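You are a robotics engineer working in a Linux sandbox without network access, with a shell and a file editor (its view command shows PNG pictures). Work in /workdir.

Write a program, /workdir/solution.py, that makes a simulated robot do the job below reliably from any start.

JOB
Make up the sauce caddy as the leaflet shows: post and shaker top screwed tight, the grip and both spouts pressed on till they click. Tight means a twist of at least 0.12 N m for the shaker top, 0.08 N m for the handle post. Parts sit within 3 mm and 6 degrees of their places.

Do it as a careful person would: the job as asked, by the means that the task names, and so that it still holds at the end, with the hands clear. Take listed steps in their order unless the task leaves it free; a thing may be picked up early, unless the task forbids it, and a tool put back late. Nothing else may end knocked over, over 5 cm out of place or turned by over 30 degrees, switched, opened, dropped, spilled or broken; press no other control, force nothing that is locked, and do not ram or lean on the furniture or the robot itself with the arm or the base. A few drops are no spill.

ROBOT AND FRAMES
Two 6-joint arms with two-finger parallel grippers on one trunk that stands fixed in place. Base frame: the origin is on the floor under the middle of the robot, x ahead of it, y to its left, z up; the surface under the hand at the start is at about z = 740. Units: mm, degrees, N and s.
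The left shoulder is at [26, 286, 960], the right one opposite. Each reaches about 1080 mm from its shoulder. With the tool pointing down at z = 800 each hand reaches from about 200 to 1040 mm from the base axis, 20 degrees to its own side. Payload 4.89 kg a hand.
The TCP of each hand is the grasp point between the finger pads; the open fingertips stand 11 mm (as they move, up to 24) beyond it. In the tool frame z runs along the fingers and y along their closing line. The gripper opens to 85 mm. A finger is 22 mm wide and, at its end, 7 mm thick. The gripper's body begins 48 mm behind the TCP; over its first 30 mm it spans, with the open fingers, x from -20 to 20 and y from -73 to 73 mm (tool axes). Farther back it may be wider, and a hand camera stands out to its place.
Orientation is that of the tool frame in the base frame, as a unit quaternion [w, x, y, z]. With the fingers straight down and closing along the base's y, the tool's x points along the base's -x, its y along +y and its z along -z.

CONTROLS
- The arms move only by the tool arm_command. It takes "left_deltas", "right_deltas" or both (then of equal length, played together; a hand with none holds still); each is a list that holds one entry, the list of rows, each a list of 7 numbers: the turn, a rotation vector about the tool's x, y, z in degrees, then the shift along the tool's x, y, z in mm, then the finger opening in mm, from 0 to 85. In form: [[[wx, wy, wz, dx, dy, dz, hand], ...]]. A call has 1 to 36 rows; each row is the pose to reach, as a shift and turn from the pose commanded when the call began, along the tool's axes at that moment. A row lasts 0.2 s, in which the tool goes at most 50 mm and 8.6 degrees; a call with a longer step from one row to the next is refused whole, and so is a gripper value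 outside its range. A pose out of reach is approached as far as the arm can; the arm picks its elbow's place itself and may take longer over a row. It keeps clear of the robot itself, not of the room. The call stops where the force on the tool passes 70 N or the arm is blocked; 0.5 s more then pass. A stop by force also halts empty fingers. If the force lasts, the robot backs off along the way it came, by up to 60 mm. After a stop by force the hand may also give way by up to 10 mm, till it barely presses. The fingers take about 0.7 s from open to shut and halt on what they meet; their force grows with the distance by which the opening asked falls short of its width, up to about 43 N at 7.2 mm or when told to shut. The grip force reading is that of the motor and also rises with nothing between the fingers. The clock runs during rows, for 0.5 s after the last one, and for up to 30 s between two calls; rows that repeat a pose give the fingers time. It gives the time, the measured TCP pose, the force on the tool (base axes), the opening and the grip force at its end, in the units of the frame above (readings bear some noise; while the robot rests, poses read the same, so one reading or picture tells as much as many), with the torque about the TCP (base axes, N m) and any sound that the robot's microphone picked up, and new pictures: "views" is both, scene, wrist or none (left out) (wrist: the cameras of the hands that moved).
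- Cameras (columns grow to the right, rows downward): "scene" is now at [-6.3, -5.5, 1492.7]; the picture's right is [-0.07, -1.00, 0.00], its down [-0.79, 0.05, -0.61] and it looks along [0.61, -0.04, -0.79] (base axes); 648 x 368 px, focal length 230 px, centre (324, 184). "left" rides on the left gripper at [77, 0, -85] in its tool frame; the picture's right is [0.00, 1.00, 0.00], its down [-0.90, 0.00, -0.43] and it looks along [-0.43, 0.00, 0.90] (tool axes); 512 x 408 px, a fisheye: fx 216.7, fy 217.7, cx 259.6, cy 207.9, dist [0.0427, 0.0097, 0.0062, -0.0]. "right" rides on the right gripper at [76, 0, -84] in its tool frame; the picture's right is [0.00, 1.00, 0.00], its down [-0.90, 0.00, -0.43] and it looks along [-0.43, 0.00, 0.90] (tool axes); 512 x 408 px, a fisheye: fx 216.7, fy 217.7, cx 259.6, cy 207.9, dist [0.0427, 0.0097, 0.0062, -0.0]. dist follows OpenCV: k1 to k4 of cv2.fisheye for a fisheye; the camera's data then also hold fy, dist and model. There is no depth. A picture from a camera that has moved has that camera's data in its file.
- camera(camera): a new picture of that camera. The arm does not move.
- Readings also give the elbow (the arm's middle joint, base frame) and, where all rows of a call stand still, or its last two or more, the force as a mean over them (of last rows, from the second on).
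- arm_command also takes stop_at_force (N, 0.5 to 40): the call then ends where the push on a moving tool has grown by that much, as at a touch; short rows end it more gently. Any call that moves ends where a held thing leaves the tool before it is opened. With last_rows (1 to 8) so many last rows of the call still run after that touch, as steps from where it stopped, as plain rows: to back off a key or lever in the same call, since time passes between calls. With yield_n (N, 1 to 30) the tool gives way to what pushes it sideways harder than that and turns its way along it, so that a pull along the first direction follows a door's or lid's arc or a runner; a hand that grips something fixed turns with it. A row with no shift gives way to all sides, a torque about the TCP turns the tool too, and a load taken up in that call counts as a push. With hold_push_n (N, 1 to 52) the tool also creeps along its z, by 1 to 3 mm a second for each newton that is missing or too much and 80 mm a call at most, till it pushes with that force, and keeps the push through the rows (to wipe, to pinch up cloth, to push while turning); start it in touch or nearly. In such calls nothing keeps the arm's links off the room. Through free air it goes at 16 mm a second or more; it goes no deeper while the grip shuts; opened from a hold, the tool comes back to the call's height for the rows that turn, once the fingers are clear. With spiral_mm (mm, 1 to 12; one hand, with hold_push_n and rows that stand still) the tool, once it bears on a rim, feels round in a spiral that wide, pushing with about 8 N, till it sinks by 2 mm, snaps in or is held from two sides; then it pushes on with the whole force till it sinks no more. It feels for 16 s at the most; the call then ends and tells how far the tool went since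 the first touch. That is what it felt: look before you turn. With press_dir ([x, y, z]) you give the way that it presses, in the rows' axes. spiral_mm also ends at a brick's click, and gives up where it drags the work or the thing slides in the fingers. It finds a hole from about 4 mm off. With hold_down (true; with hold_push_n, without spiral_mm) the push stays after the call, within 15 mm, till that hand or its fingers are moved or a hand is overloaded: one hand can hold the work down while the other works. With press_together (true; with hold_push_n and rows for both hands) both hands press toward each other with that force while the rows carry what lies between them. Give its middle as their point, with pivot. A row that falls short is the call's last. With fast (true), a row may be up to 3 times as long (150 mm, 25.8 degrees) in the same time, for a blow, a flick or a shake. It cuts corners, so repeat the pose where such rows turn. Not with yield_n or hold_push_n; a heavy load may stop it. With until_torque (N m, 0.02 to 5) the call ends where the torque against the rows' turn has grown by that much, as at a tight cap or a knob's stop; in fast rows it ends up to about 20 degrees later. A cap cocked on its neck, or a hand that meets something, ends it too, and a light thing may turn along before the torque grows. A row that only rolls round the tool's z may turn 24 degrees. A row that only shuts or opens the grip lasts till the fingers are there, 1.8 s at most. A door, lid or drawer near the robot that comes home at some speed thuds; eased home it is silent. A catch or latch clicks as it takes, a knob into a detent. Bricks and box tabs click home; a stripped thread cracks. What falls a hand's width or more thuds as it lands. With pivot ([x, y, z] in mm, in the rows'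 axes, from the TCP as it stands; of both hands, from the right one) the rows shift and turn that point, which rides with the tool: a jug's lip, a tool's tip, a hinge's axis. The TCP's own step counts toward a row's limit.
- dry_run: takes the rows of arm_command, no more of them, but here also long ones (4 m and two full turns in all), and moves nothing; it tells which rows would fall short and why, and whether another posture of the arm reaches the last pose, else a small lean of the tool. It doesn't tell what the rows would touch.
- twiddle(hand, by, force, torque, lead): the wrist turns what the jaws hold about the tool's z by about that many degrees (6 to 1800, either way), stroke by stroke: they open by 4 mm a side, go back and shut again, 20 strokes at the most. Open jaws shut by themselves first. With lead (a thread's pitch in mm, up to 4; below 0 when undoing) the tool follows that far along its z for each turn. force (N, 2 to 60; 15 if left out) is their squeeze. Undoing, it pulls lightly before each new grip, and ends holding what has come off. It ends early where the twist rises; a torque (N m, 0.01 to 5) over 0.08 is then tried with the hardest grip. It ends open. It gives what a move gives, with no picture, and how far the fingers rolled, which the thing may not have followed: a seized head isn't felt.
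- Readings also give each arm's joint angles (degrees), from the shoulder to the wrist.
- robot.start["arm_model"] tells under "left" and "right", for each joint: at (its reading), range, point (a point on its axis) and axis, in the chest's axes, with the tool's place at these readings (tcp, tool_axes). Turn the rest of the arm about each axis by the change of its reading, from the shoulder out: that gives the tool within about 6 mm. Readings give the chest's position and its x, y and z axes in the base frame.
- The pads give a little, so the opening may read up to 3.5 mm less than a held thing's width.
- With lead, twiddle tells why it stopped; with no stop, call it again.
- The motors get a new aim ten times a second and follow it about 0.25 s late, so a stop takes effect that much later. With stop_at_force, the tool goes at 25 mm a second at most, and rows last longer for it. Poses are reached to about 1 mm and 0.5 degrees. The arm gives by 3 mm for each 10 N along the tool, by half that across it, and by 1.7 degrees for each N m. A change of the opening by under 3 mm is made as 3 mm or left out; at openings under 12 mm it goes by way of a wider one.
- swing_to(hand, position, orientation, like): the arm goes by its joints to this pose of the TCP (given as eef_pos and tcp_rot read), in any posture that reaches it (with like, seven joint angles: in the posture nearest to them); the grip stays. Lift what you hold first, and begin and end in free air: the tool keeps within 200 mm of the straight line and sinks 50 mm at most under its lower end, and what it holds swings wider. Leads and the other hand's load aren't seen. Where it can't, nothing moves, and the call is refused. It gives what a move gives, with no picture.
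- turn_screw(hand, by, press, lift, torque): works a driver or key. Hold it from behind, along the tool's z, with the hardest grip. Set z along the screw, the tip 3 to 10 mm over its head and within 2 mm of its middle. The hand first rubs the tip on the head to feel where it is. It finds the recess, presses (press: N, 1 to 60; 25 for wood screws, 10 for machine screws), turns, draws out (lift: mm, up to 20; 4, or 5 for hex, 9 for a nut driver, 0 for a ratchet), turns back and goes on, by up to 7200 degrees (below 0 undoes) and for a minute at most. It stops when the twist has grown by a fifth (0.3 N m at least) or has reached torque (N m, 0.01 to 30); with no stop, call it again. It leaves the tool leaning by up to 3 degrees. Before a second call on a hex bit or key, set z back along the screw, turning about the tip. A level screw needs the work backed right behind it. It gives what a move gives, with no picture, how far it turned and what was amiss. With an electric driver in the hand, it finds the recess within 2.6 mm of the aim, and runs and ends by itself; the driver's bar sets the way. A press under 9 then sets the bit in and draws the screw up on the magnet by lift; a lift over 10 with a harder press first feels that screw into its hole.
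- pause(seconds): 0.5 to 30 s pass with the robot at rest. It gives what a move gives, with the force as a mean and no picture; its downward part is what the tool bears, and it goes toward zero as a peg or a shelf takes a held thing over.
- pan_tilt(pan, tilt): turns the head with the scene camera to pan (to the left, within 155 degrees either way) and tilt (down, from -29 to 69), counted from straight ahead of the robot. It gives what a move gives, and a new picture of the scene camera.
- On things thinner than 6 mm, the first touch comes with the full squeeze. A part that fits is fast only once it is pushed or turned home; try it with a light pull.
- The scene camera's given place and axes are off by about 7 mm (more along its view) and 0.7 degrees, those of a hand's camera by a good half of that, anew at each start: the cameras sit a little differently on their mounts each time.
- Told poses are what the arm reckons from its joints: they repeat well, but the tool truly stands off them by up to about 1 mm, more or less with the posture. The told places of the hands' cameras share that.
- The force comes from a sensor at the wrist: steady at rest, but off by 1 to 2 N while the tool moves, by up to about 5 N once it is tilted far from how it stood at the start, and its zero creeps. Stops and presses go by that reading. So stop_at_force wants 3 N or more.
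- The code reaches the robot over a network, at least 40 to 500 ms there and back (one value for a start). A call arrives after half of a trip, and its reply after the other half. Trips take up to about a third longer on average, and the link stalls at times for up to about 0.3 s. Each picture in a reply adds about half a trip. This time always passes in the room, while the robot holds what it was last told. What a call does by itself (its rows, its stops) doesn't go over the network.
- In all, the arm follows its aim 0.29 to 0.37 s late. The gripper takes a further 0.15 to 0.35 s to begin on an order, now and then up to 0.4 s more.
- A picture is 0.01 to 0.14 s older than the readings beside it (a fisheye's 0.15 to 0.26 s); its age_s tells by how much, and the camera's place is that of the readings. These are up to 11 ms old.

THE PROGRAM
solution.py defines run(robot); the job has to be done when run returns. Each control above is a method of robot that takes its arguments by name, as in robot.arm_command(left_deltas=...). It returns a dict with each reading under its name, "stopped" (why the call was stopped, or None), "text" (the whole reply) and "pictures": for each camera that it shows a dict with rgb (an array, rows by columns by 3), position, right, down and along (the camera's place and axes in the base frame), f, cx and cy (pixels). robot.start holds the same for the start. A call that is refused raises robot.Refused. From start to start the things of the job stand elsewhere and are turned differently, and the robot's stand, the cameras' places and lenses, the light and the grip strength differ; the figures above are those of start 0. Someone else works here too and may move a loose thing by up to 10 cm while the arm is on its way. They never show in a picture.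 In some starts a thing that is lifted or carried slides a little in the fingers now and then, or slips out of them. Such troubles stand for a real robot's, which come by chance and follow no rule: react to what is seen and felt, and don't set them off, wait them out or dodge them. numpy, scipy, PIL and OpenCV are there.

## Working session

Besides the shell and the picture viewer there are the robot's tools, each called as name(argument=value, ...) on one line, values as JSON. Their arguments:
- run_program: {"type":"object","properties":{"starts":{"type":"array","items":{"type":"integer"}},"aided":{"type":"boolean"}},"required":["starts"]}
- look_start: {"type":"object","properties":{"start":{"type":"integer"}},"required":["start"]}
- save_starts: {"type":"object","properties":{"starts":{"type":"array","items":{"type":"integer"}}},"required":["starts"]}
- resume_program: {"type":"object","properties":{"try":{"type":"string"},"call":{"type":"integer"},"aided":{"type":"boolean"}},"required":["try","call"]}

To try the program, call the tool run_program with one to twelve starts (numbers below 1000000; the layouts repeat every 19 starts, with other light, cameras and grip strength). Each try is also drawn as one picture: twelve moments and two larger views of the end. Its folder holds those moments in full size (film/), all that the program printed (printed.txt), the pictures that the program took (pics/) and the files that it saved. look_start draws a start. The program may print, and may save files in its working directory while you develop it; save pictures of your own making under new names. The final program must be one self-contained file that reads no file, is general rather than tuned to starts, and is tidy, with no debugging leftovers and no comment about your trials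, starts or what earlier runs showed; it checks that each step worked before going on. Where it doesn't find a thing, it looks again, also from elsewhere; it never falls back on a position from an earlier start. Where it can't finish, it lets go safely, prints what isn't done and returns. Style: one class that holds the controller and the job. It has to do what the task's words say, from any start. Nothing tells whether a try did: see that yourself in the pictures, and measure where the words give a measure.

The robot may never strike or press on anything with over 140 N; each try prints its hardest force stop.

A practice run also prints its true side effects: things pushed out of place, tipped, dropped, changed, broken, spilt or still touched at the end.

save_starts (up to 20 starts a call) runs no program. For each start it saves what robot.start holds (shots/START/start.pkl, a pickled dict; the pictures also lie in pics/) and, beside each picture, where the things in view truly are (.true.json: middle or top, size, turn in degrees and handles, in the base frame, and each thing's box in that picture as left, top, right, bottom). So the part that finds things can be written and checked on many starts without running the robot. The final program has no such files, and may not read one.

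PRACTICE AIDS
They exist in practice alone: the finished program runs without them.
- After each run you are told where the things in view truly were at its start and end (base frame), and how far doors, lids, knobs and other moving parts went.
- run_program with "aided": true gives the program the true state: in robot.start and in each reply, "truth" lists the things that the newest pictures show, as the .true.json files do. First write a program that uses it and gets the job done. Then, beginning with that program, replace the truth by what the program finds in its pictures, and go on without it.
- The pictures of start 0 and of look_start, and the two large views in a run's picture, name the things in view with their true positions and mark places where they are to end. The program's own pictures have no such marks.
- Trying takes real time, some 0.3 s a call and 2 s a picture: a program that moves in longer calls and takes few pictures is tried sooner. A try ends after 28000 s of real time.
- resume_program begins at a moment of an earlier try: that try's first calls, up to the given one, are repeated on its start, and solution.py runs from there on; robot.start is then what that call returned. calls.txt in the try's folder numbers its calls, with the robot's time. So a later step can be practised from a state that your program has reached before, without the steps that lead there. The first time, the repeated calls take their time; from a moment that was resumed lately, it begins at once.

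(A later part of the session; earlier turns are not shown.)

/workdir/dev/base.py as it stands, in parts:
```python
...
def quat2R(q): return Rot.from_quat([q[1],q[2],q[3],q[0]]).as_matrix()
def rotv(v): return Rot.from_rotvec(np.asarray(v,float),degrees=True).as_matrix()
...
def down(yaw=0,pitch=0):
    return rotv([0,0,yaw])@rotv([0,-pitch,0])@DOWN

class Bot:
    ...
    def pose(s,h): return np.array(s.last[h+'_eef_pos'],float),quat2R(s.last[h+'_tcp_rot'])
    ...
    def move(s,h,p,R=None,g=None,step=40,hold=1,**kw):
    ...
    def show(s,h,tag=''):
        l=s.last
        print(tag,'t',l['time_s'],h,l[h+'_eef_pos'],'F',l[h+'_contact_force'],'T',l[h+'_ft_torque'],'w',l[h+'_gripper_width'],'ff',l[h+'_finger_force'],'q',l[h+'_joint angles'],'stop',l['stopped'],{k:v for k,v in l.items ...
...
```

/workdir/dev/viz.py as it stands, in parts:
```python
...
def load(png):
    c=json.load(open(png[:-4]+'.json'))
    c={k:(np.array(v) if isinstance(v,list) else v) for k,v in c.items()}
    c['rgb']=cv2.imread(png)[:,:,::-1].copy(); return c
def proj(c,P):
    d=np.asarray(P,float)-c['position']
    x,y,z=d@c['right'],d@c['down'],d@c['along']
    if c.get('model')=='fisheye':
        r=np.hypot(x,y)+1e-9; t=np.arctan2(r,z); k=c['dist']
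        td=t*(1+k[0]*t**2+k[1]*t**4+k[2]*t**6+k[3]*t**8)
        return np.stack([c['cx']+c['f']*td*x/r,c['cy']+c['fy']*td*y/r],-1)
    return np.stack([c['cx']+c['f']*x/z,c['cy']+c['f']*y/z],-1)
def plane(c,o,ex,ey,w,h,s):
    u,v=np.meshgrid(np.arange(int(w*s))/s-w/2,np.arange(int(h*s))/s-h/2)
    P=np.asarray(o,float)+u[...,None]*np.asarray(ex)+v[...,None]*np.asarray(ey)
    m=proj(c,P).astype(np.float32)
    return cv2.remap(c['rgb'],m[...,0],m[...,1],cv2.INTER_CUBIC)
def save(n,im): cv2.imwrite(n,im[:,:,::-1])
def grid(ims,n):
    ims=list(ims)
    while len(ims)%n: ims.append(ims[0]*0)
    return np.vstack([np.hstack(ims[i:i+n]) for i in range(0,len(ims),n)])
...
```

View /tmp/a.png

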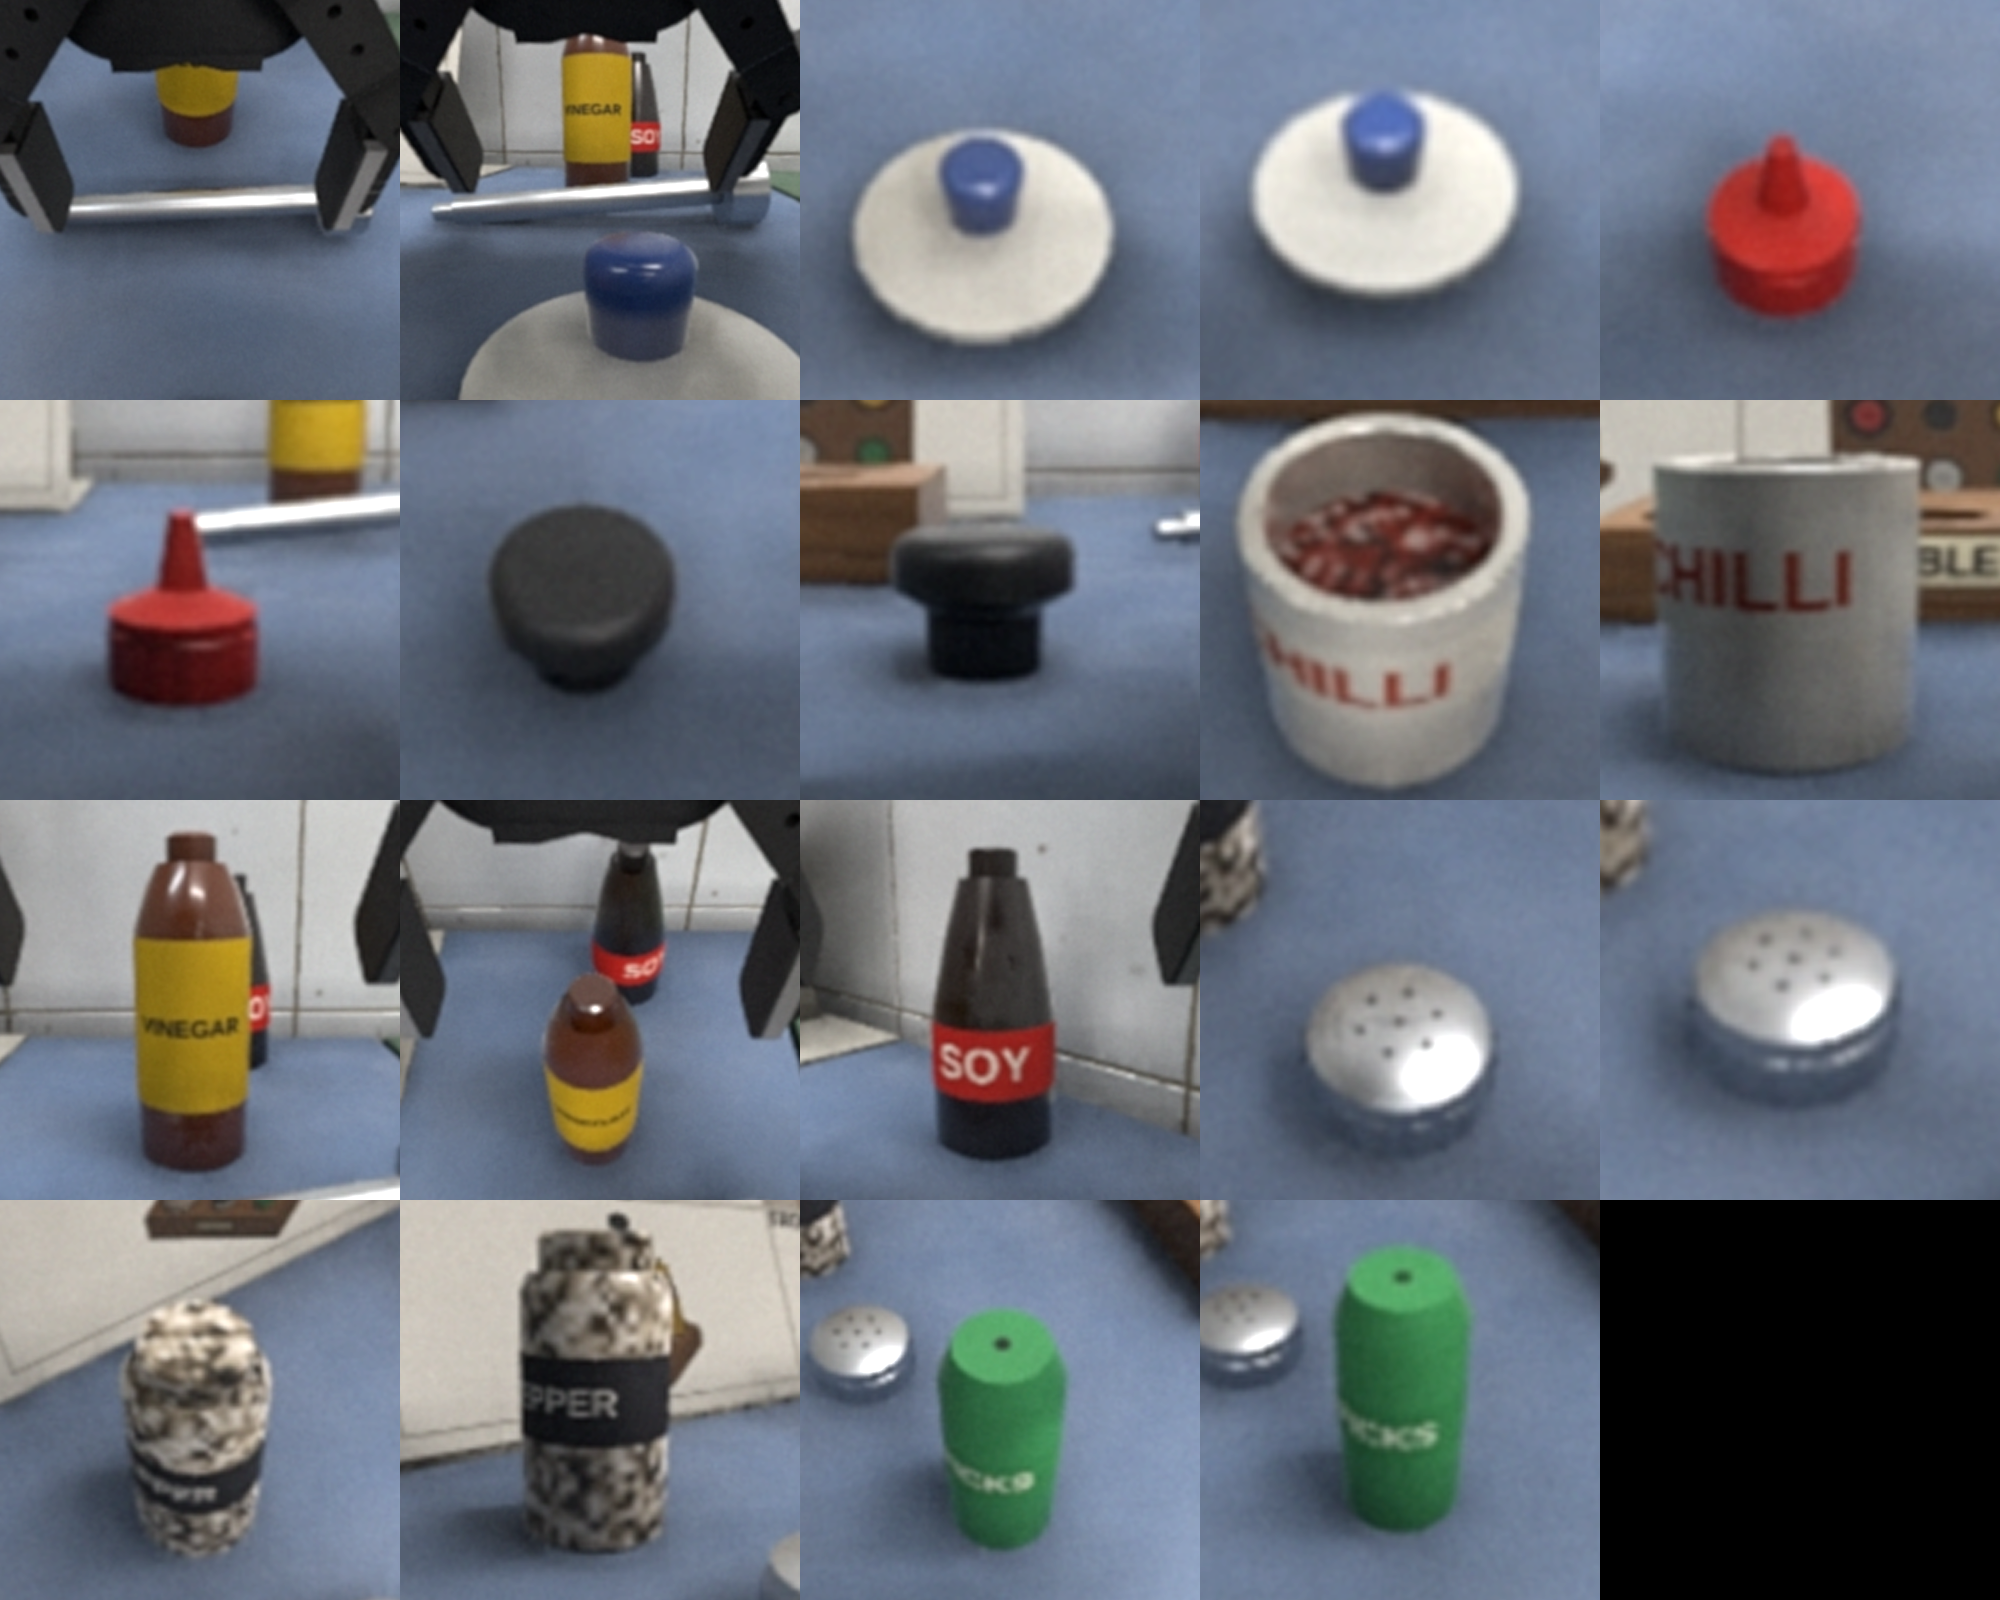

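View /tmp/b.png

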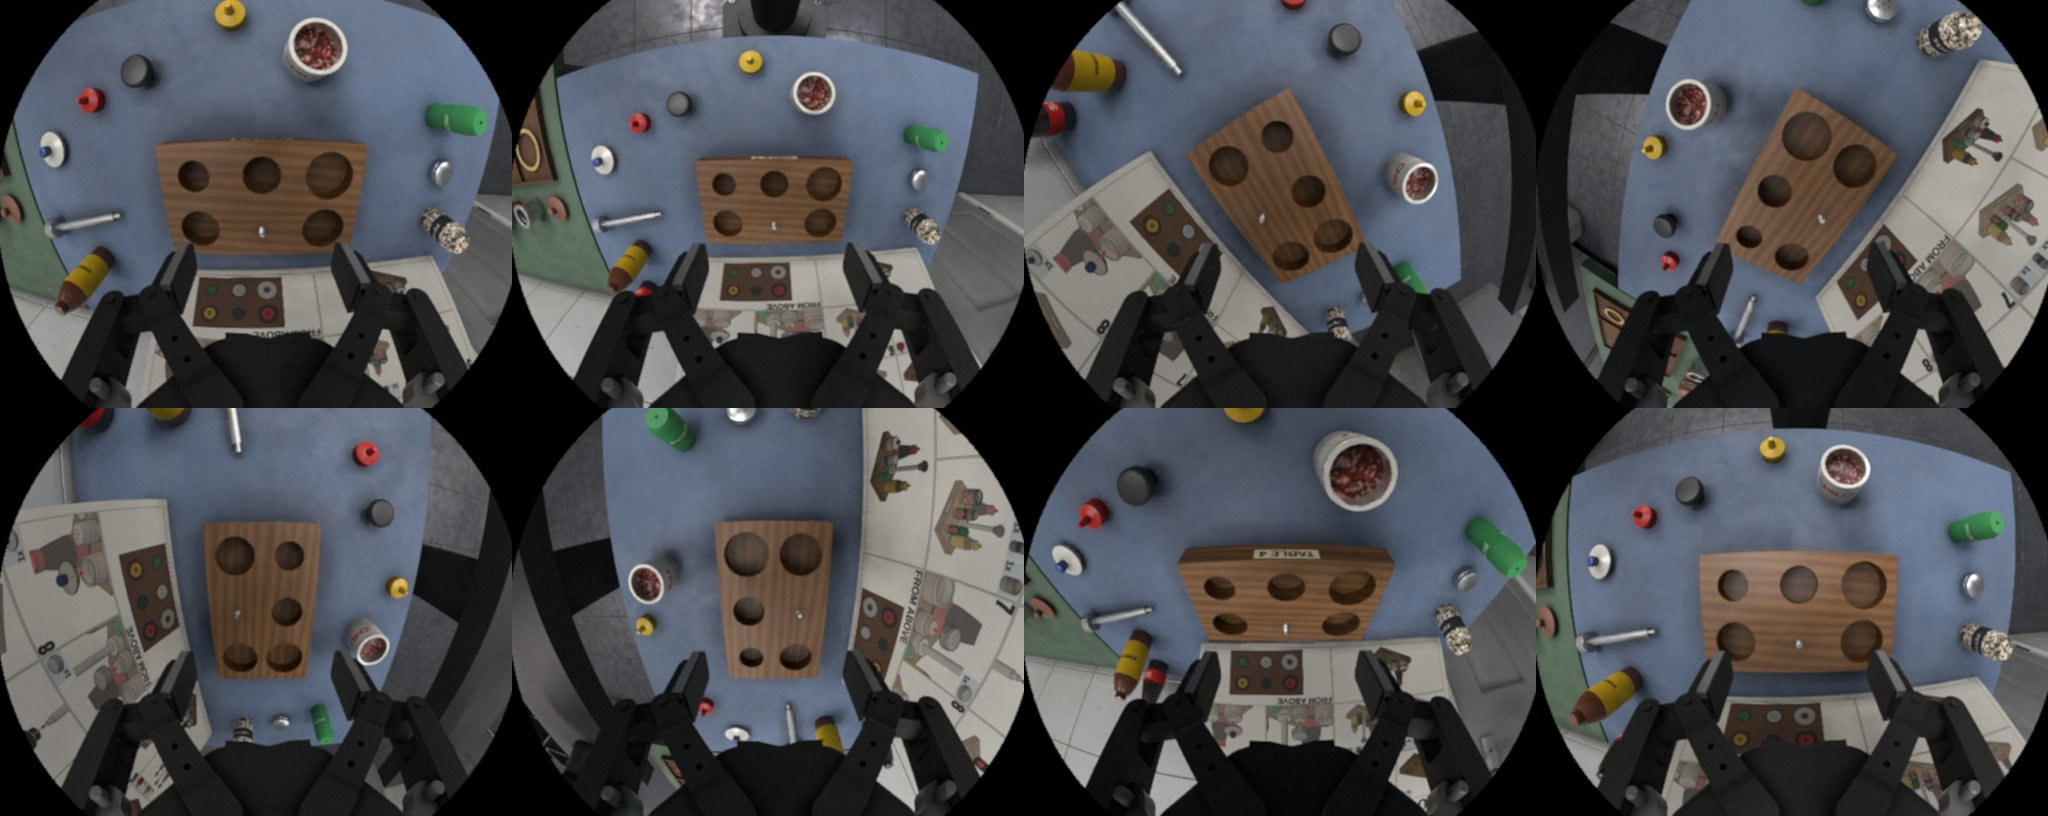

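```bash
cd /workdir; cat > dev/fitcaddy.py <<'EOF'
import sys; sys.path.insert(0,'dev')
from viz import *
from base import *
from scipy.optimize import least_squares
from scipy.ndimage import map_coordinates
L=pickle.load(open('runs/004_start0/log.pkl','rb'))[1:9]
V=[r['pictures']['right'] for r in L]
for r in L:
    c=r['pictures']['right']; R=quat2R(r['right_tcp_rot']); print(np.round(R.T@(c['position']-r['right_eef_pos']),2),np.round(R.T@c['along'],4),np.round(R.T@c['right'],4))
def fix(c,m):
    M=np.stack([c['right'],c['down'],c['along']],1)
    M2=M@rotv(m[3:6]); d=dict(c); d['position']=c['position']+M@m[:3]; d['right'],d['down'],d['along']=M2.T
    if len(m)>6: d['f']=c['f']*(1+m[6]); d['fy']=c['fy']*(1+m[6])
    return d
ims=[plane(c,[530,-11,782],[0,-1,0],[-1,0,0],260,170,2) for c in V]
save('/tmp/a.png',grid(ims,4))
# wells: (u along right, v toward back, r)
W0=np.array([[-66,30,25],[66,30,23],[-66,-30,26],[0,-30,20],[66,-30,17.5]],float)
def model(x):
    W=x[:15].reshape(5,3); pts=[];nrm=[];ids=[]
    a=np.linspace(0,2*np.pi,48,endpoint=False); e=np.stack([np.cos(a),np.sin(a)],1)
    for i,w in enumerate(W): pts.append(w[:2]+w[2]*e); nrm.append(e); ids+= [i]*48
    t=np.linspace(-.9,.9,40)
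    for k,(n,h,l) in enumerate([((1,0),x[18],x[19]),((-1,0),x[18],x[19]),((0,1),x[19],x[18]),((0,-1),x[19],x[18])]):
        n=np.array(n,float); pts.append(n*h+np.outer(t*l,[-n[1],n[0]])); nrm.append(np.tile(n,(40,1))); ids+=[5+k]*40
    P=np.vstack(pts);N=np.vstack(nrm); R=rotv([0,0,x[17]])[:,:2]
    return P@R.T+[x[15],x[16],782],N@R.T,np.array(ids)
x=np.r_[W0.ravel(),530,-11,-90,105,64,np.zeros(6)]
for it,rng in enumerate([8,6,4,3,2,2]):
    P,N,ids=model(x); obs=[]
    for c in V:
        d=fix(c,x[20:]); p=proj(d,P); T=np.cross([0,0,1],N); t=proj(d,P+T*.1)-p; t/=np.linalg.norm(t,axis=1)[:,None]
        n=np.stack([t[:,1],-t[:,0]],1); n*=np.sign(np.sum(n*(proj(d,P+N*.1)-p),1))[:,None]
        s=np.arange(-rng-1,rng+1.01,.25); q=p[:,None]+s[None,:,None]*n[:,None]
        im=c['rgb'].astype(np.float32); g=im[...,0]; br=im[...,2]-im[...,0]
        pr=np.where((ids<5)[:,None],map_coordinates(g,[q[...,1],q[...,0]],order=3),map_coordinates(br,[q[...,1],q[...,0]],order=3))
        from scipy.ndimage import gaussian_filter1d
        gr=gaussian_filter1d(pr,3,axis=1,order=1)*4
        k=np.argmax(gr[:,4:-4],1)+4; I=np.arange(len(k)); a,b,cc=gr[I,k-1],gr[I,k],gr[I,k+1]
        off=s[k]+.25*np.clip((a-cc)/(2*(a-2*b+cc)-1e-9),-.5,.5)
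        ok=(b>4)&(k>4)&(k<len(s)-5)&((ids<5)|(np.sum(N*(c['position']-P),1)<0))
        obs.append((ok,p+off[:,None]*n,n))
    def res(x):
        P,N,ids=model(x)
        r=[np.sum((proj(fix(c,x[20:]),P[ok])-q[ok])*n[ok],1) for c,(ok,q,n) in zip(V,obs)]
        return np.concatenate(r)
    o=least_squares(res,x,loss='soft_l1',f_scale=.3); x=o.x
    print(it,len(o.fun),np.median(abs(o.fun)),np.round(x[15:],2))
print(np.round(x[:15].reshape(5,3),2))
np.save('/tmp/m0.npy',x[20:])
ims=[plane(fix(c,x[20:]),[530,-11,782],[0,-1,0],[-1,0,0],260,170,2) for c in V]
save('/tmp/b.png',grid(ims,4))
EOF
python3 dev/fitcaddy.py
```

```text
[ 76.1  -0.2 -84.4] [-0.4297  0.0018  0.9029] [ 0.0016  1.     -0.0012]
[ 76.    0.  -84.6] [-0.4293  0.0017  0.9031] [ 0.0016  1.     -0.0011]
[ 76.26  -0.17 -84.48] [-0.4308  0.002   0.9024] [ 0.0024  1.     -0.0011]
[ 76.09   0.19 -84.51] [-4.279e-01  8.000e-04  9.038e-01] [ 0.002  1.    -0.   ]
[ 76.4   -0.15 -84.2 ] [-4.312e-01 -3.000e-04  9.022e-01] [8.e-04 1.e+00 9.e-04]
[ 76.28   0.24 -84.61] [-4.294e-01 -1.000e-04  9.031e-01] [4.e-04 1.e+00 2.e-04]
[ 7.614e+01 -3.000e-02 -8.430e+01] [-0.4313  0.0023  0.9022] [ 6.0e-04  1.0e+00 -2.3e-03]
[ 7.654e+01 -7.000e-02 -8.472e+01] [-0.4287  0.001   0.9035] [ 3.e-04  1.e+00 -1.e-03]
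0 2663 0.26965286939303046 [ 5.3024e+02 -1.0460e+01 -9.0800e+01  1.0434e+02  6.3500e+01 -1.9000e+00
  3.0400e+00 -1.8930e+01 -2.5000e-01 -9.0000e-02  1.0800e+00]
1 3050 0.14636753577841005 [ 5.3024e+02 -1.0310e+01 -8.9630e+01  1.0558e+02  6.4450e+01 -2.9100e+00
  4.3700e+00 -2.2940e+01 -4.0000e-02  1.4000e-01 -9.0000e-02]
2 3029 0.14768550022931493 [ 5.3024e+02 -1.0320e+01 -8.9630e+01  1.0565e+02  6.4490e+01 -2.9100e+00
  4.2400e+00 -2.3090e+01 -6.0000e-02  1.4000e-01 -9.0000e-02]
3 2951 0.14646956777587333 [ 5.3023e+02 -1.0320e+01 -8.9640e+01  1.0574e+02  6.4530e+01 -2.8900e+00
  4.0400e+00 -2.3280e+01 -1.0000e-01  1.4000e-01 -9.0000e-02]
4 2719 0.12010488828878016 [ 5.3017e+02 -1.0320e+01 -8.9650e+01  1.0523e+02  6.4290e+01 -2.8600e+00
  4.5800e+00 -2.2120e+01  2.0000e-02  1.3000e-01 -9.0000e-02]
5 2711 0.1200068603199139 [ 5.3017e+02 -1.0320e+01 -8.9620e+01  1.0519e+02  6.4270e+01 -2.8800e+00
  4.6200e+00 -2.2030e+01  2.0000e-02  1.4000e-01 -1.1000e-01]
[[-6.817e+01  3.018e+01  2.376e+01]
 [ 6.807e+01  3.006e+01  2.173e+01]
 [-6.814e+01 -3.012e+01  2.479e+01]
 [-3.000e-02 -3.004e+01  1.878e+01]
 [ 6.809e+01 -3.014e+01  1.623e+01]]
```

View /tmp/b.png

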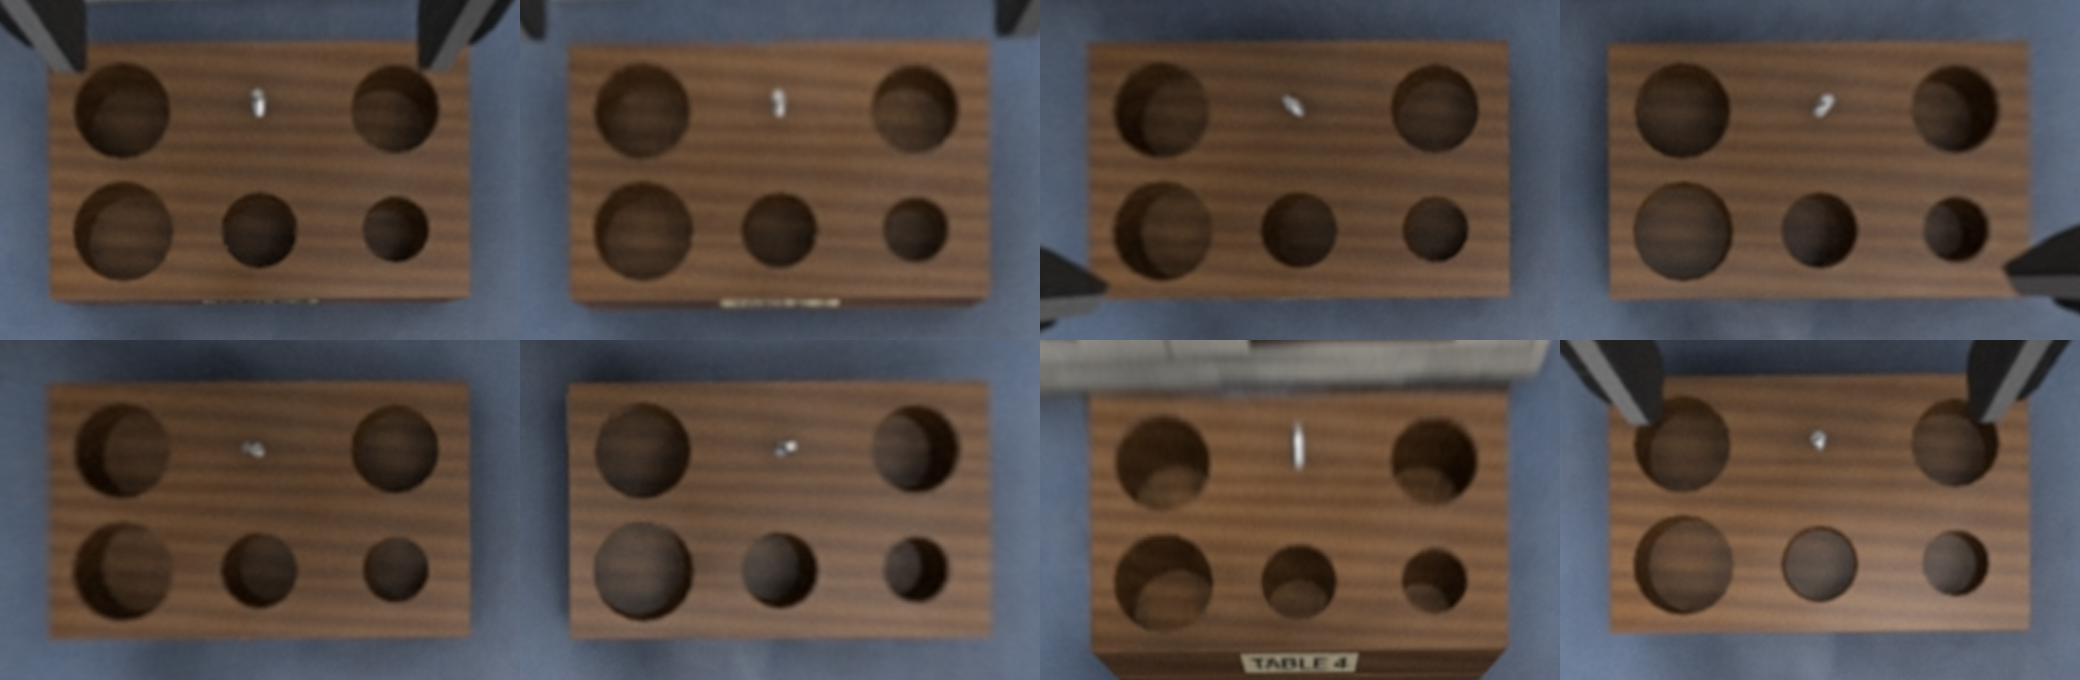

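```bash
cd /workdir; sed -i 's/\[x\[15\],x\[16\],782\]/[x[15],x[16],x[26]]/; s/105,64,np.zeros(6)\]/105,64,np.zeros(6),764]/; s/x\[20:\]/x[20:26]/g; s/\[530,-11,782\],\[0,-1,0\],\[-1,0,0\],260,170,2) for c in V\]$/[530,-11,764],[0,-1,0],[-1,0,0],260,170,2) for c in V]/' dev/fitcaddy.py; sed -i '1a np_=__import__("numpy"); np_.set_printoptions(suppress=True,linewidth=150)' dev/fitcaddy.py; python3 dev/fitcaddy.py | tail -12
```

```text
[ 76.54  -0.07 -84.72] [-0.4287  0.001   0.9035] [ 0.0003  1.     -0.001 ]
0 3030 0.16207036174287187 [530.15 -10.31 -89.51 104.87  64.03  -2.74  -0.61 -10.29   0.02   0.12  -0.24 770.  ]
1 3051 0.11691266941272221 [530.14 -10.28 -89.61 104.94  64.07  -3.01  -0.68 -10.58  -0.01   0.17  -0.11 770.17]
2 3047 0.11692411646827416 [530.14 -10.28 -89.61 104.95  64.07  -3.02  -0.68 -10.6   -0.01   0.17  -0.11 770.17]
3 3045 0.11705082171469605 [530.14 -10.28 -89.61 104.95  64.07  -3.02  -0.68 -10.59  -0.01   0.17  -0.11 770.17]
4 3040 0.115892695955323 [530.14 -10.28 -89.61 104.95  64.08  -3.02  -0.68 -10.61  -0.01   0.17  -0.11 770.16]
5 3040 0.11597772756709954 [530.14 -10.28 -89.61 104.95  64.08  -3.02  -0.68 -10.61  -0.01   0.17  -0.11 770.16]
[[-67.98  30.07  23.71]
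 [ 67.94  29.95  21.67]
 [-67.93 -30.06  24.74]
 [ -0.04 -29.98  18.77]
 [ 67.87 -30.05  16.22]]
```

View /tmp/b.png

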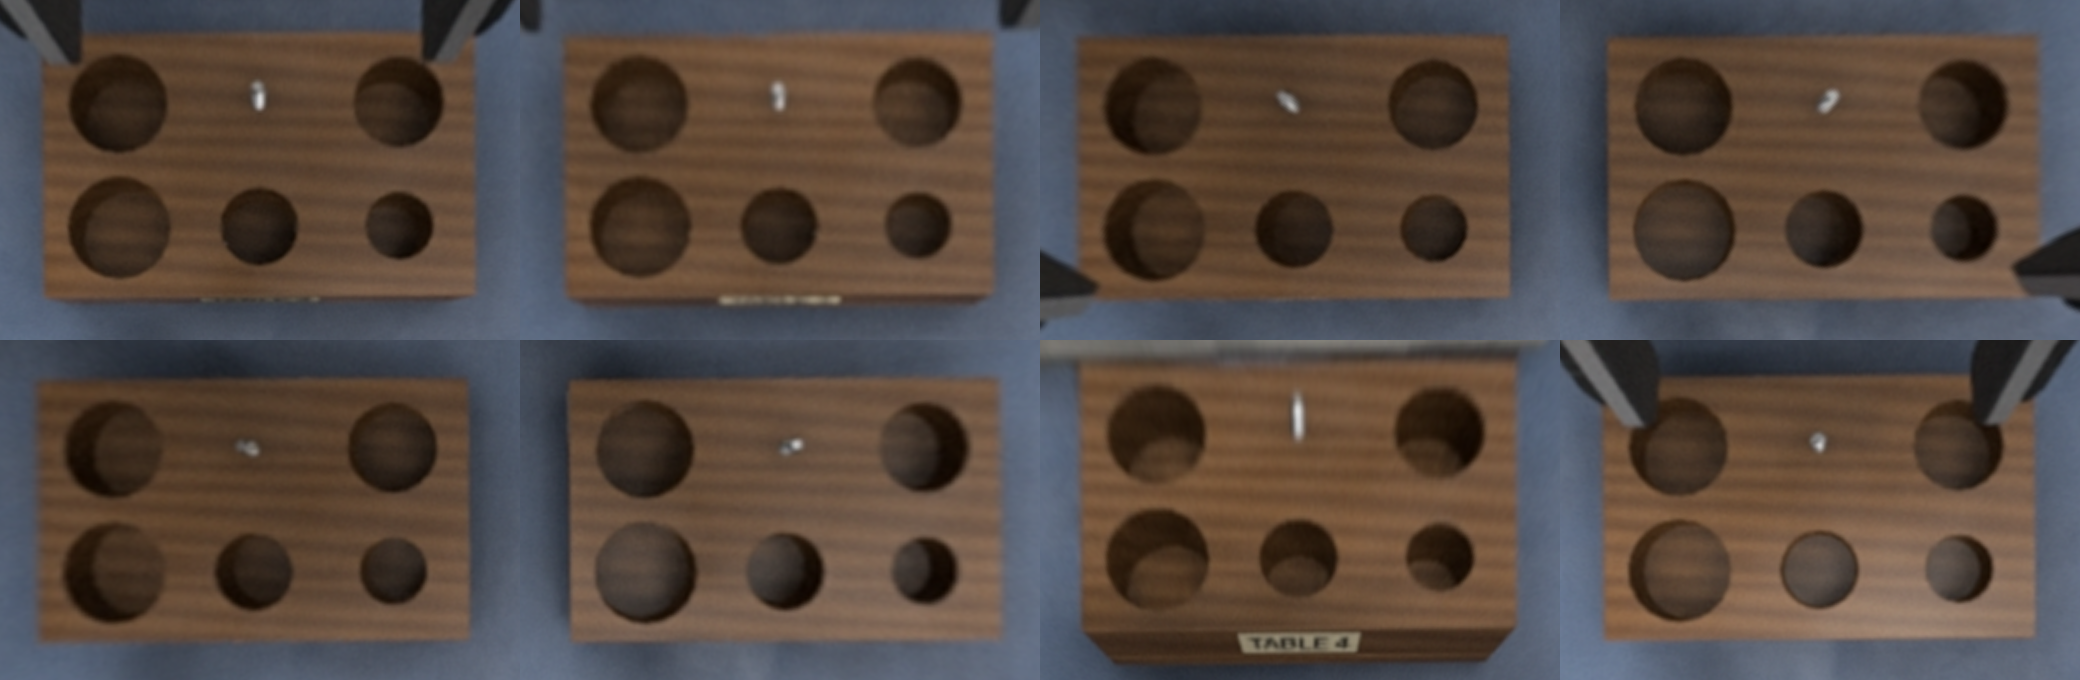

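```bash
cd /workdir; cat > dev/e3.py <<'EOF'
def run(robot):
    b=Bot(robot)
    T={k:np.array(v['centre']) for k,v in b.truth.items() if 'centre' in v}
    cam=np.array([77,0,-85.]); al=np.array([-0.43,0,0.903])
    def snap(h,tag):
        rep=b.move(h,*b.pose(h),views='wrist'); b.log[-1]['tag']=tag; b.show(h)
    def view(h,target,yaw,pitch,dist,off=12):
        R=down(yaw,pitch)
        d=R@rotv([0,-off,0])@al
        p=np.array(target)-d*dist-R@cam
        p0,R0=b.pose(h)
        if p0[2]<900: b.move(h,[p0[0],p0[1],900],hold=0)
        b.move(h,[p[0],p[1],max(p[2],900)],R,hold=0)
        rep=b.move(h,p,R,hold=2,views='wrist'); b.log[-1]['tag']=(h,list(map(float,target)),yaw,pitch,dist)
    b.move('right',[500,-450,1050],down())
    h='left'
    c=np.array([530,-11,782.])
    for yaw,pitch,dist in [(0,0,200),(0,0,280),(90,0,240),(-90,0,240),(0,25,220)]:
        view(h,c,yaw,pitch,dist,0)
    view(h,T['shaker top'],-80,45,150,8)
    view(h,T['toothpick holder'],-80,45,170,8)
    view(h,T['pepper shaker'],-70,45,170,8)
    b.move(h,[480,250,1000],down())
    # look at the right gripper with the left camera
    b.move(h,[480,130,1040],down(-90,60))
    for yaw in (0,90,-90):
        for g in (85,40,12):
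            b.move('right',[480,-30,960],down(yaw),g=g,hold=4)
            b.move(h,*b.pose(h),views='wrist'); b.log[-1]['tag']=('hand',yaw,g); b.show('right')
    b.move(h,[450,350,1050],down())
    h='right'
    b.move(h,[500,-250,1000],down(),g=85)
    view(h,T['handle post'],8,0,200,-10)
    view(h,T['handle post']+[0,-60,0],8,0,140,-15)
    view(h,T['handle post']+[0,60,0],8,0,140,-15)
    view(h,T['handle post']+[-10,-72,0],85,40,150,0)
    view(h,T['chilli pot lid'],80,50,150,5)
    b.move(h,[560,-350,1000],down())
    b.save()
EOF
cat dev/base.py dev/e3.py > solution.py
```

```text
(no output)
```

run_program(starts=[0], aided=true)

```text
start 0: the program ran to its end; ended at 111 s after 58 calls; force stops 0; side effects: none; picture: runs/005_start0/film.png
truly, at the start (base frame, mm): wooden caddy middle [530.0, -11.0, 761.0], turned -90.0 degrees; soy bottle middle [740.0, -281.0, 794.0], turned -55.0 degrees; vinegar bottle middle [633.0, -261.0, 799.0], turned 88.0 degrees; chilli pot middle [384.0, 34.0, 766.0], turned -115.0 degrees; pepper shaker middle [565.0, 235.0, 776.0], turned 20.0 degrees; toothpick holder middle [425.0, 200.0, 776.0], turned 49.0 degrees; chilli pot lid middle [457.0, -292.0, 754.0], turned -19.0 degrees; handle post middle [566.0, -269.0, 751.0], turned 98.0 degrees; handle grip middle [390.0, -135.0, 753.0], turned -117.0 degrees; red spout middle [408.0, -205.0, 756.0], turned 28.0 degrees; yellow spout middle [342.0, -40.0, 756.0], turned -79.0 degrees; shaker top middle [495.0, 226.0, 749.0], turned -170.0 degrees; caddy leaflet middle [712.0, 62.0, 883.0], turned -88.0 degrees; clay lid middle [545.0, -463.0, 754.0], turned -90.0 degrees; tea strainer middle [545.0, -550.0, 765.0], turned -90.0 degrees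; clay cup middle [545.0, -636.0, 765.0], turned -90.0 degrees
truly, at the end (base frame, mm): wooden caddy middle [530.0, -11.0, 761.0], turned -90.0 degrees; soy bottle middle [740.0, -281.0, 794.0], turned -55.0 degrees; vinegar bottle middle [637.0, -257.0, 799.0], turned 87.0 degrees; chilli pot middle [384.0, 34.0, 766.0], turned -115.0 degrees; pepper shaker middle [565.0, 235.0, 776.0], turned 20.0 degrees; toothpick holder middle [425.0, 200.0, 776.0], turned 49.0 degrees; chilli pot lid middle [457.0, -292.0, 754.0], turned -19.0 degrees; handle post middle [566.0, -269.0, 751.0], turned 98.0 degrees; handle grip middle [390.0, -135.0, 753.0], turned -117.0 degrees; red spout middle [408.0, -205.0, 756.0], turned 28.0 degrees; yellow spout middle [342.0, -40.0, 756.0], turned -79.0 degrees; shaker top middle [495.0, 226.0, 749.0], turned -170.0 degrees; clay lid middle [545.0, -463.0, 754.0], turned -90.0 degrees; tea strainer middle [545.0, -550.0, 765.0], turned -90.0 degrees; clay cup middle [545.0, -636.0, 765.0], turned -90.0 degrees; door lever middle [826.0, 511.0, 1021.0], turned to -0.0 degrees (shut 0.0, open 40.0)
truly, parts that move: door lever turns from 0 (shut) to 40 (open) degrees: -0 at the start, -0 to -0 on the way, -0 at the end
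 t 49.2 right [479.5, -30.5, 960.0] F [-0.6, -0.5, 0.6] T [0.08, -0.08, 0.0] w 85.2 ff 0.0 q [29.3, 14.1, 0.0, 101.6, 115.7, 90.0, 29.3] stop None {"left joints allow a turn about the tool's z of": [70.0, -280.0]}
 t 52.6 right [480.8, -29.7, 959.9] F [-0.6, -0.4, 0.3] T [0.07, -0.09, -0.01] w 40.0 ff 0.0 q [29.3, 14.3, 0.0, 101.4, 115.7, 90.0, 29.3] stop None {"left joints allow a turn about the tool's z of": [70.0, -280.0]}
 t 55.7 right [479.9, -29.5, 960.0] F [-0.3, -0.1, 0.4] T [0.04, -0.06, -0.02] w 12.0 ff 0.1 q [29.4, 14.2, 0.0, 101.5, 115.7, 90.0, 29.4] stop None {"left joints allow a turn about the tool's z of": [70.0, -280.0]}
 t 60.6 right [479.7, -30.3, 960.0] F [-0.3, -0.1, 0.2] T [0.02, -0.03, 0.0] w 85.2 ff 0.0 q [29.3, 14.2, 0.0, 101.5, 115.6, 89.9, -60.6] stop None {"left joints allow a turn about the tool's z of": [70.0, -280.0]}
 t 63.4 right [479.7, -30.3, 960.0] F [-0.4, 0.0, 0.1] T [0.01, -0.04, 0.01] w 40.4 ff 0.1 q [29.3, 14.2, 0.0, 101.5, 115.6, 89.9, -61.1] stop None {"left joints allow a turn about the tool's z of": [70.0, -280.0]}
 t 66.1 right [479.7, -30.3, 960.0] F [-0.6, 0.2, 0.1] T [-0.02, -0.07, 0.01] w 11.6 ff 0.1 q [29.3, 14.2, 0.0, 101.5, 115.6, 89.9, -60.6] stop None {"left joints allow a turn about the tool's z of": [70.0, -280.0]}
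 t 73.5 right [480.8, -29.7, 960.0] F [-0.1, 0.3, 0.3] T [-0.04, 0.0, -0.01] w 85.2 ff 0.1 q [29.5, 14.4, 0.0, 101.1, 115.3, 90.4, 119.6] stop None {"left joints allow a turn about the tool's z of": [70.0, -280.0]}
 t 76.2 right [479.5, -29.2, 960.0] F [-0.3, -0.2, 0.6] T [0.04, -0.04, 0.01] w 39.6 ff 0.0 q [29.4, 14.1, 0.0, 101.6, 115.9, 89.9, 119.4] stop None {"left joints allow a turn about the tool's z of": [70.0, -280.0]}
 t 79.0 right [480.6, -30.3, 960.1] F [-0.6, 0.0, 0.5] T [0.0, -0.08, 0.0] w 11.6 ff 0.1 q [29.4, 14.3, 0.0, 101.4, 115.5, 90.3, 119.0] stop None {"left joints allow a turn about the tool's z of": [70.0, -280.0]}
```

```bash
cd /workdir; cat > dev/calib0.py <<'EOF'
import sys; sys.path.insert(0,'dev')
from viz import *
from base import *
np.set_printoptions(suppress=True,linewidth=150)
from scipy.optimize import least_squares
from scipy.ndimage import map_coordinates, gaussian_filter1d
def fix(c,m):
    M=np.stack([c['right'],c['down'],c['along']],1)
    M2=M@rotv(m[3:6]); d=dict(c); d['position']=c['position']+M@m[:3]; d['right'],d['down'],d['along']=M2.T
    return d
W=np.array([[-68,30,23.72],[68,30,21.72],[-68,-30,24.75],[0,-30,18.75],[68,-30,16.25]],float)
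def model(x):
    pts=[];nrm=[];ids=[]
    a=np.linspace(0,2*np.pi,48,endpoint=False); e=np.stack([np.cos(a),np.sin(a)],1)
    for i,w in enumerate(W): pts.append(w[:2]+w[2]*e); nrm.append(e); ids+= [i]*48
    t=np.linspace(-.9,.9,40)
    for k,(n,h,l) in enumerate([((1,0),105,64),((-1,0),105,64),((0,1),64,105),((0,-1),64,105)]):
        n=np.array(n,float); pts.append(n*h+np.outer(t*l,[-n[1],n[0]])); nrm.append(np.tile(n,(40,1))); ids+=[5+k]*40
    P=np.vstack(pts);N=np.vstack(nrm); R=rotv([0,0,x[2]])[:,:2]
    return P@R.T+[x[0],x[1],770],N@R.T,np.array(ids)
def calib(V,x):
  for it,rng in enumerate([8,6,4,3,2,2]):
    P,N,ids=model(x); obs=[]
    for c in V:
        d=fix(c,x[3:]); p=proj(d,P); T=np.cross([0,0,1],N); t=proj(d,P+T*.1)-p; t/=np.linalg.norm(t,axis=1)[:,None]
        n=np.stack([t[:,1],-t[:,0]],1); n*=np.sign(np.sum(n*(proj(d,P+N*.1)-p),1))[:,None]
        s=np.arange(-rng-1,rng+1.01,.25); q=p[:,None]+s[None,:,None]*n[:,None]
        im=c['rgb'].astype(np.float32); g=im[...,0]; br=im[...,2]-im[...,0]
        pr=np.where((ids<5)[:,None],map_coordinates(g,[q[...,1],q[...,0]],order=3),map_coordinates(br,[q[...,1],q[...,0]],order=3))
        gr=gaussian_filter1d(pr,3,axis=1,order=1)*4
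        k=np.argmax(gr[:,4:-4],1)+4; I=np.arange(len(k)); a,b,cc=gr[I,k-1],gr[I,k],gr[I,k+1]
        off=s[k]+.25*np.clip((a-cc)/(2*(a-2*b+cc)-1e-9),-.5,.5)
        ok=(b>4)&(k>4)&(k<len(s)-5)&((ids<5)|(np.sum(N*(c['position']-P),1)<0))
        obs.append((ok,p+off[:,None]*n,n))
    def res(x):
        P,N,ids=model(x)
        return np.concatenate([np.sum((proj(fix(c,x[3:]),P[ok])-q[ok])*n[ok],1) for c,(ok,q,n) in zip(V,obs)])
    o=least_squares(res,x,loss='soft_l1',f_scale=.3); x=o.x
  print(len(o.fun),np.median(abs(o.fun)),np.round(x,2))
  return x
if __name__=='__main__':
    L=pickle.load(open('runs/005_start0/log.pkl','rb'))[1:]
    ml=calib([r['pictures']['left'] for r in L[:5]],np.r_[530,-11,-90,np.zeros(6)])[3:]
    L4=pickle.load(open('runs/004_start0/log.pkl','rb'))[1:]
    mr=calib([r['pictures']['right'] for r in L4[:8]],np.r_[530,-11,-90,np.zeros(6)])[3:]
    pickle.dump({'left':ml,'right':mr},open('dev/m0.pkl','wb'))
    ims=[]
    for r in L:
        if r['tag'][0]!='hand': continue
        c=fix(r['pictures']['left'],ml); p=np.array(r['right_eef_pos'])
        im=np.clip(plane(c,p+[0,0,70],[-1,0,0],[0,0,-1],240,220,2.5)*1.6,0,255).astype(np.uint8).copy()
        for k in range(-120,121,20):
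            cv2.line(im,(int(300+k*2.5),0),(int(300+k*2.5),550),(255,255,0) if k==0 else (0,160,0),1)
        for k in range(-40,181,20):
            y=int(275-(k-70)*2.5); cv2.line(im,(0,y),(600,y),(255,255,0) if k==0 else (0,160,0),1)
        ims.append(im); print(c['position']-p)
    save('/tmp/a.png',grid(ims,3))
    save('/tmp/b.png',grid([r['pictures'][r['tag'][0]]['rgb'] for r in L[5:] if r['tag'][0]!='hand'],4))
EOF
python3 dev/calib0.py
```

```text
1874 0.12114733241472696 [530.01 -10.99 -89.82  -1.73  -1.09   4.93   0.14   0.1   -0.52]
3041 0.11828532559280912 [530.12 -10.27 -89.62  -3.02  -0.74 -10.54  -0.     0.17  -0.11]
[ -0.91002728 266.66947496  55.41252935]
[ -2.20991801 265.86947496  55.51252935]
[ -1.30991801 265.66947496  55.41252935]
[ -1.10991801 266.46947496  55.41252935]
[ -1.10991801 266.46947496  55.41252935]
[ -1.10991801 266.46947496  55.41252935]
[ -2.20991801 265.86947496  55.41252935]
[ -0.91002728 265.36947496  55.41252935]
[ -2.01002728 266.46947496  55.31252935]
```

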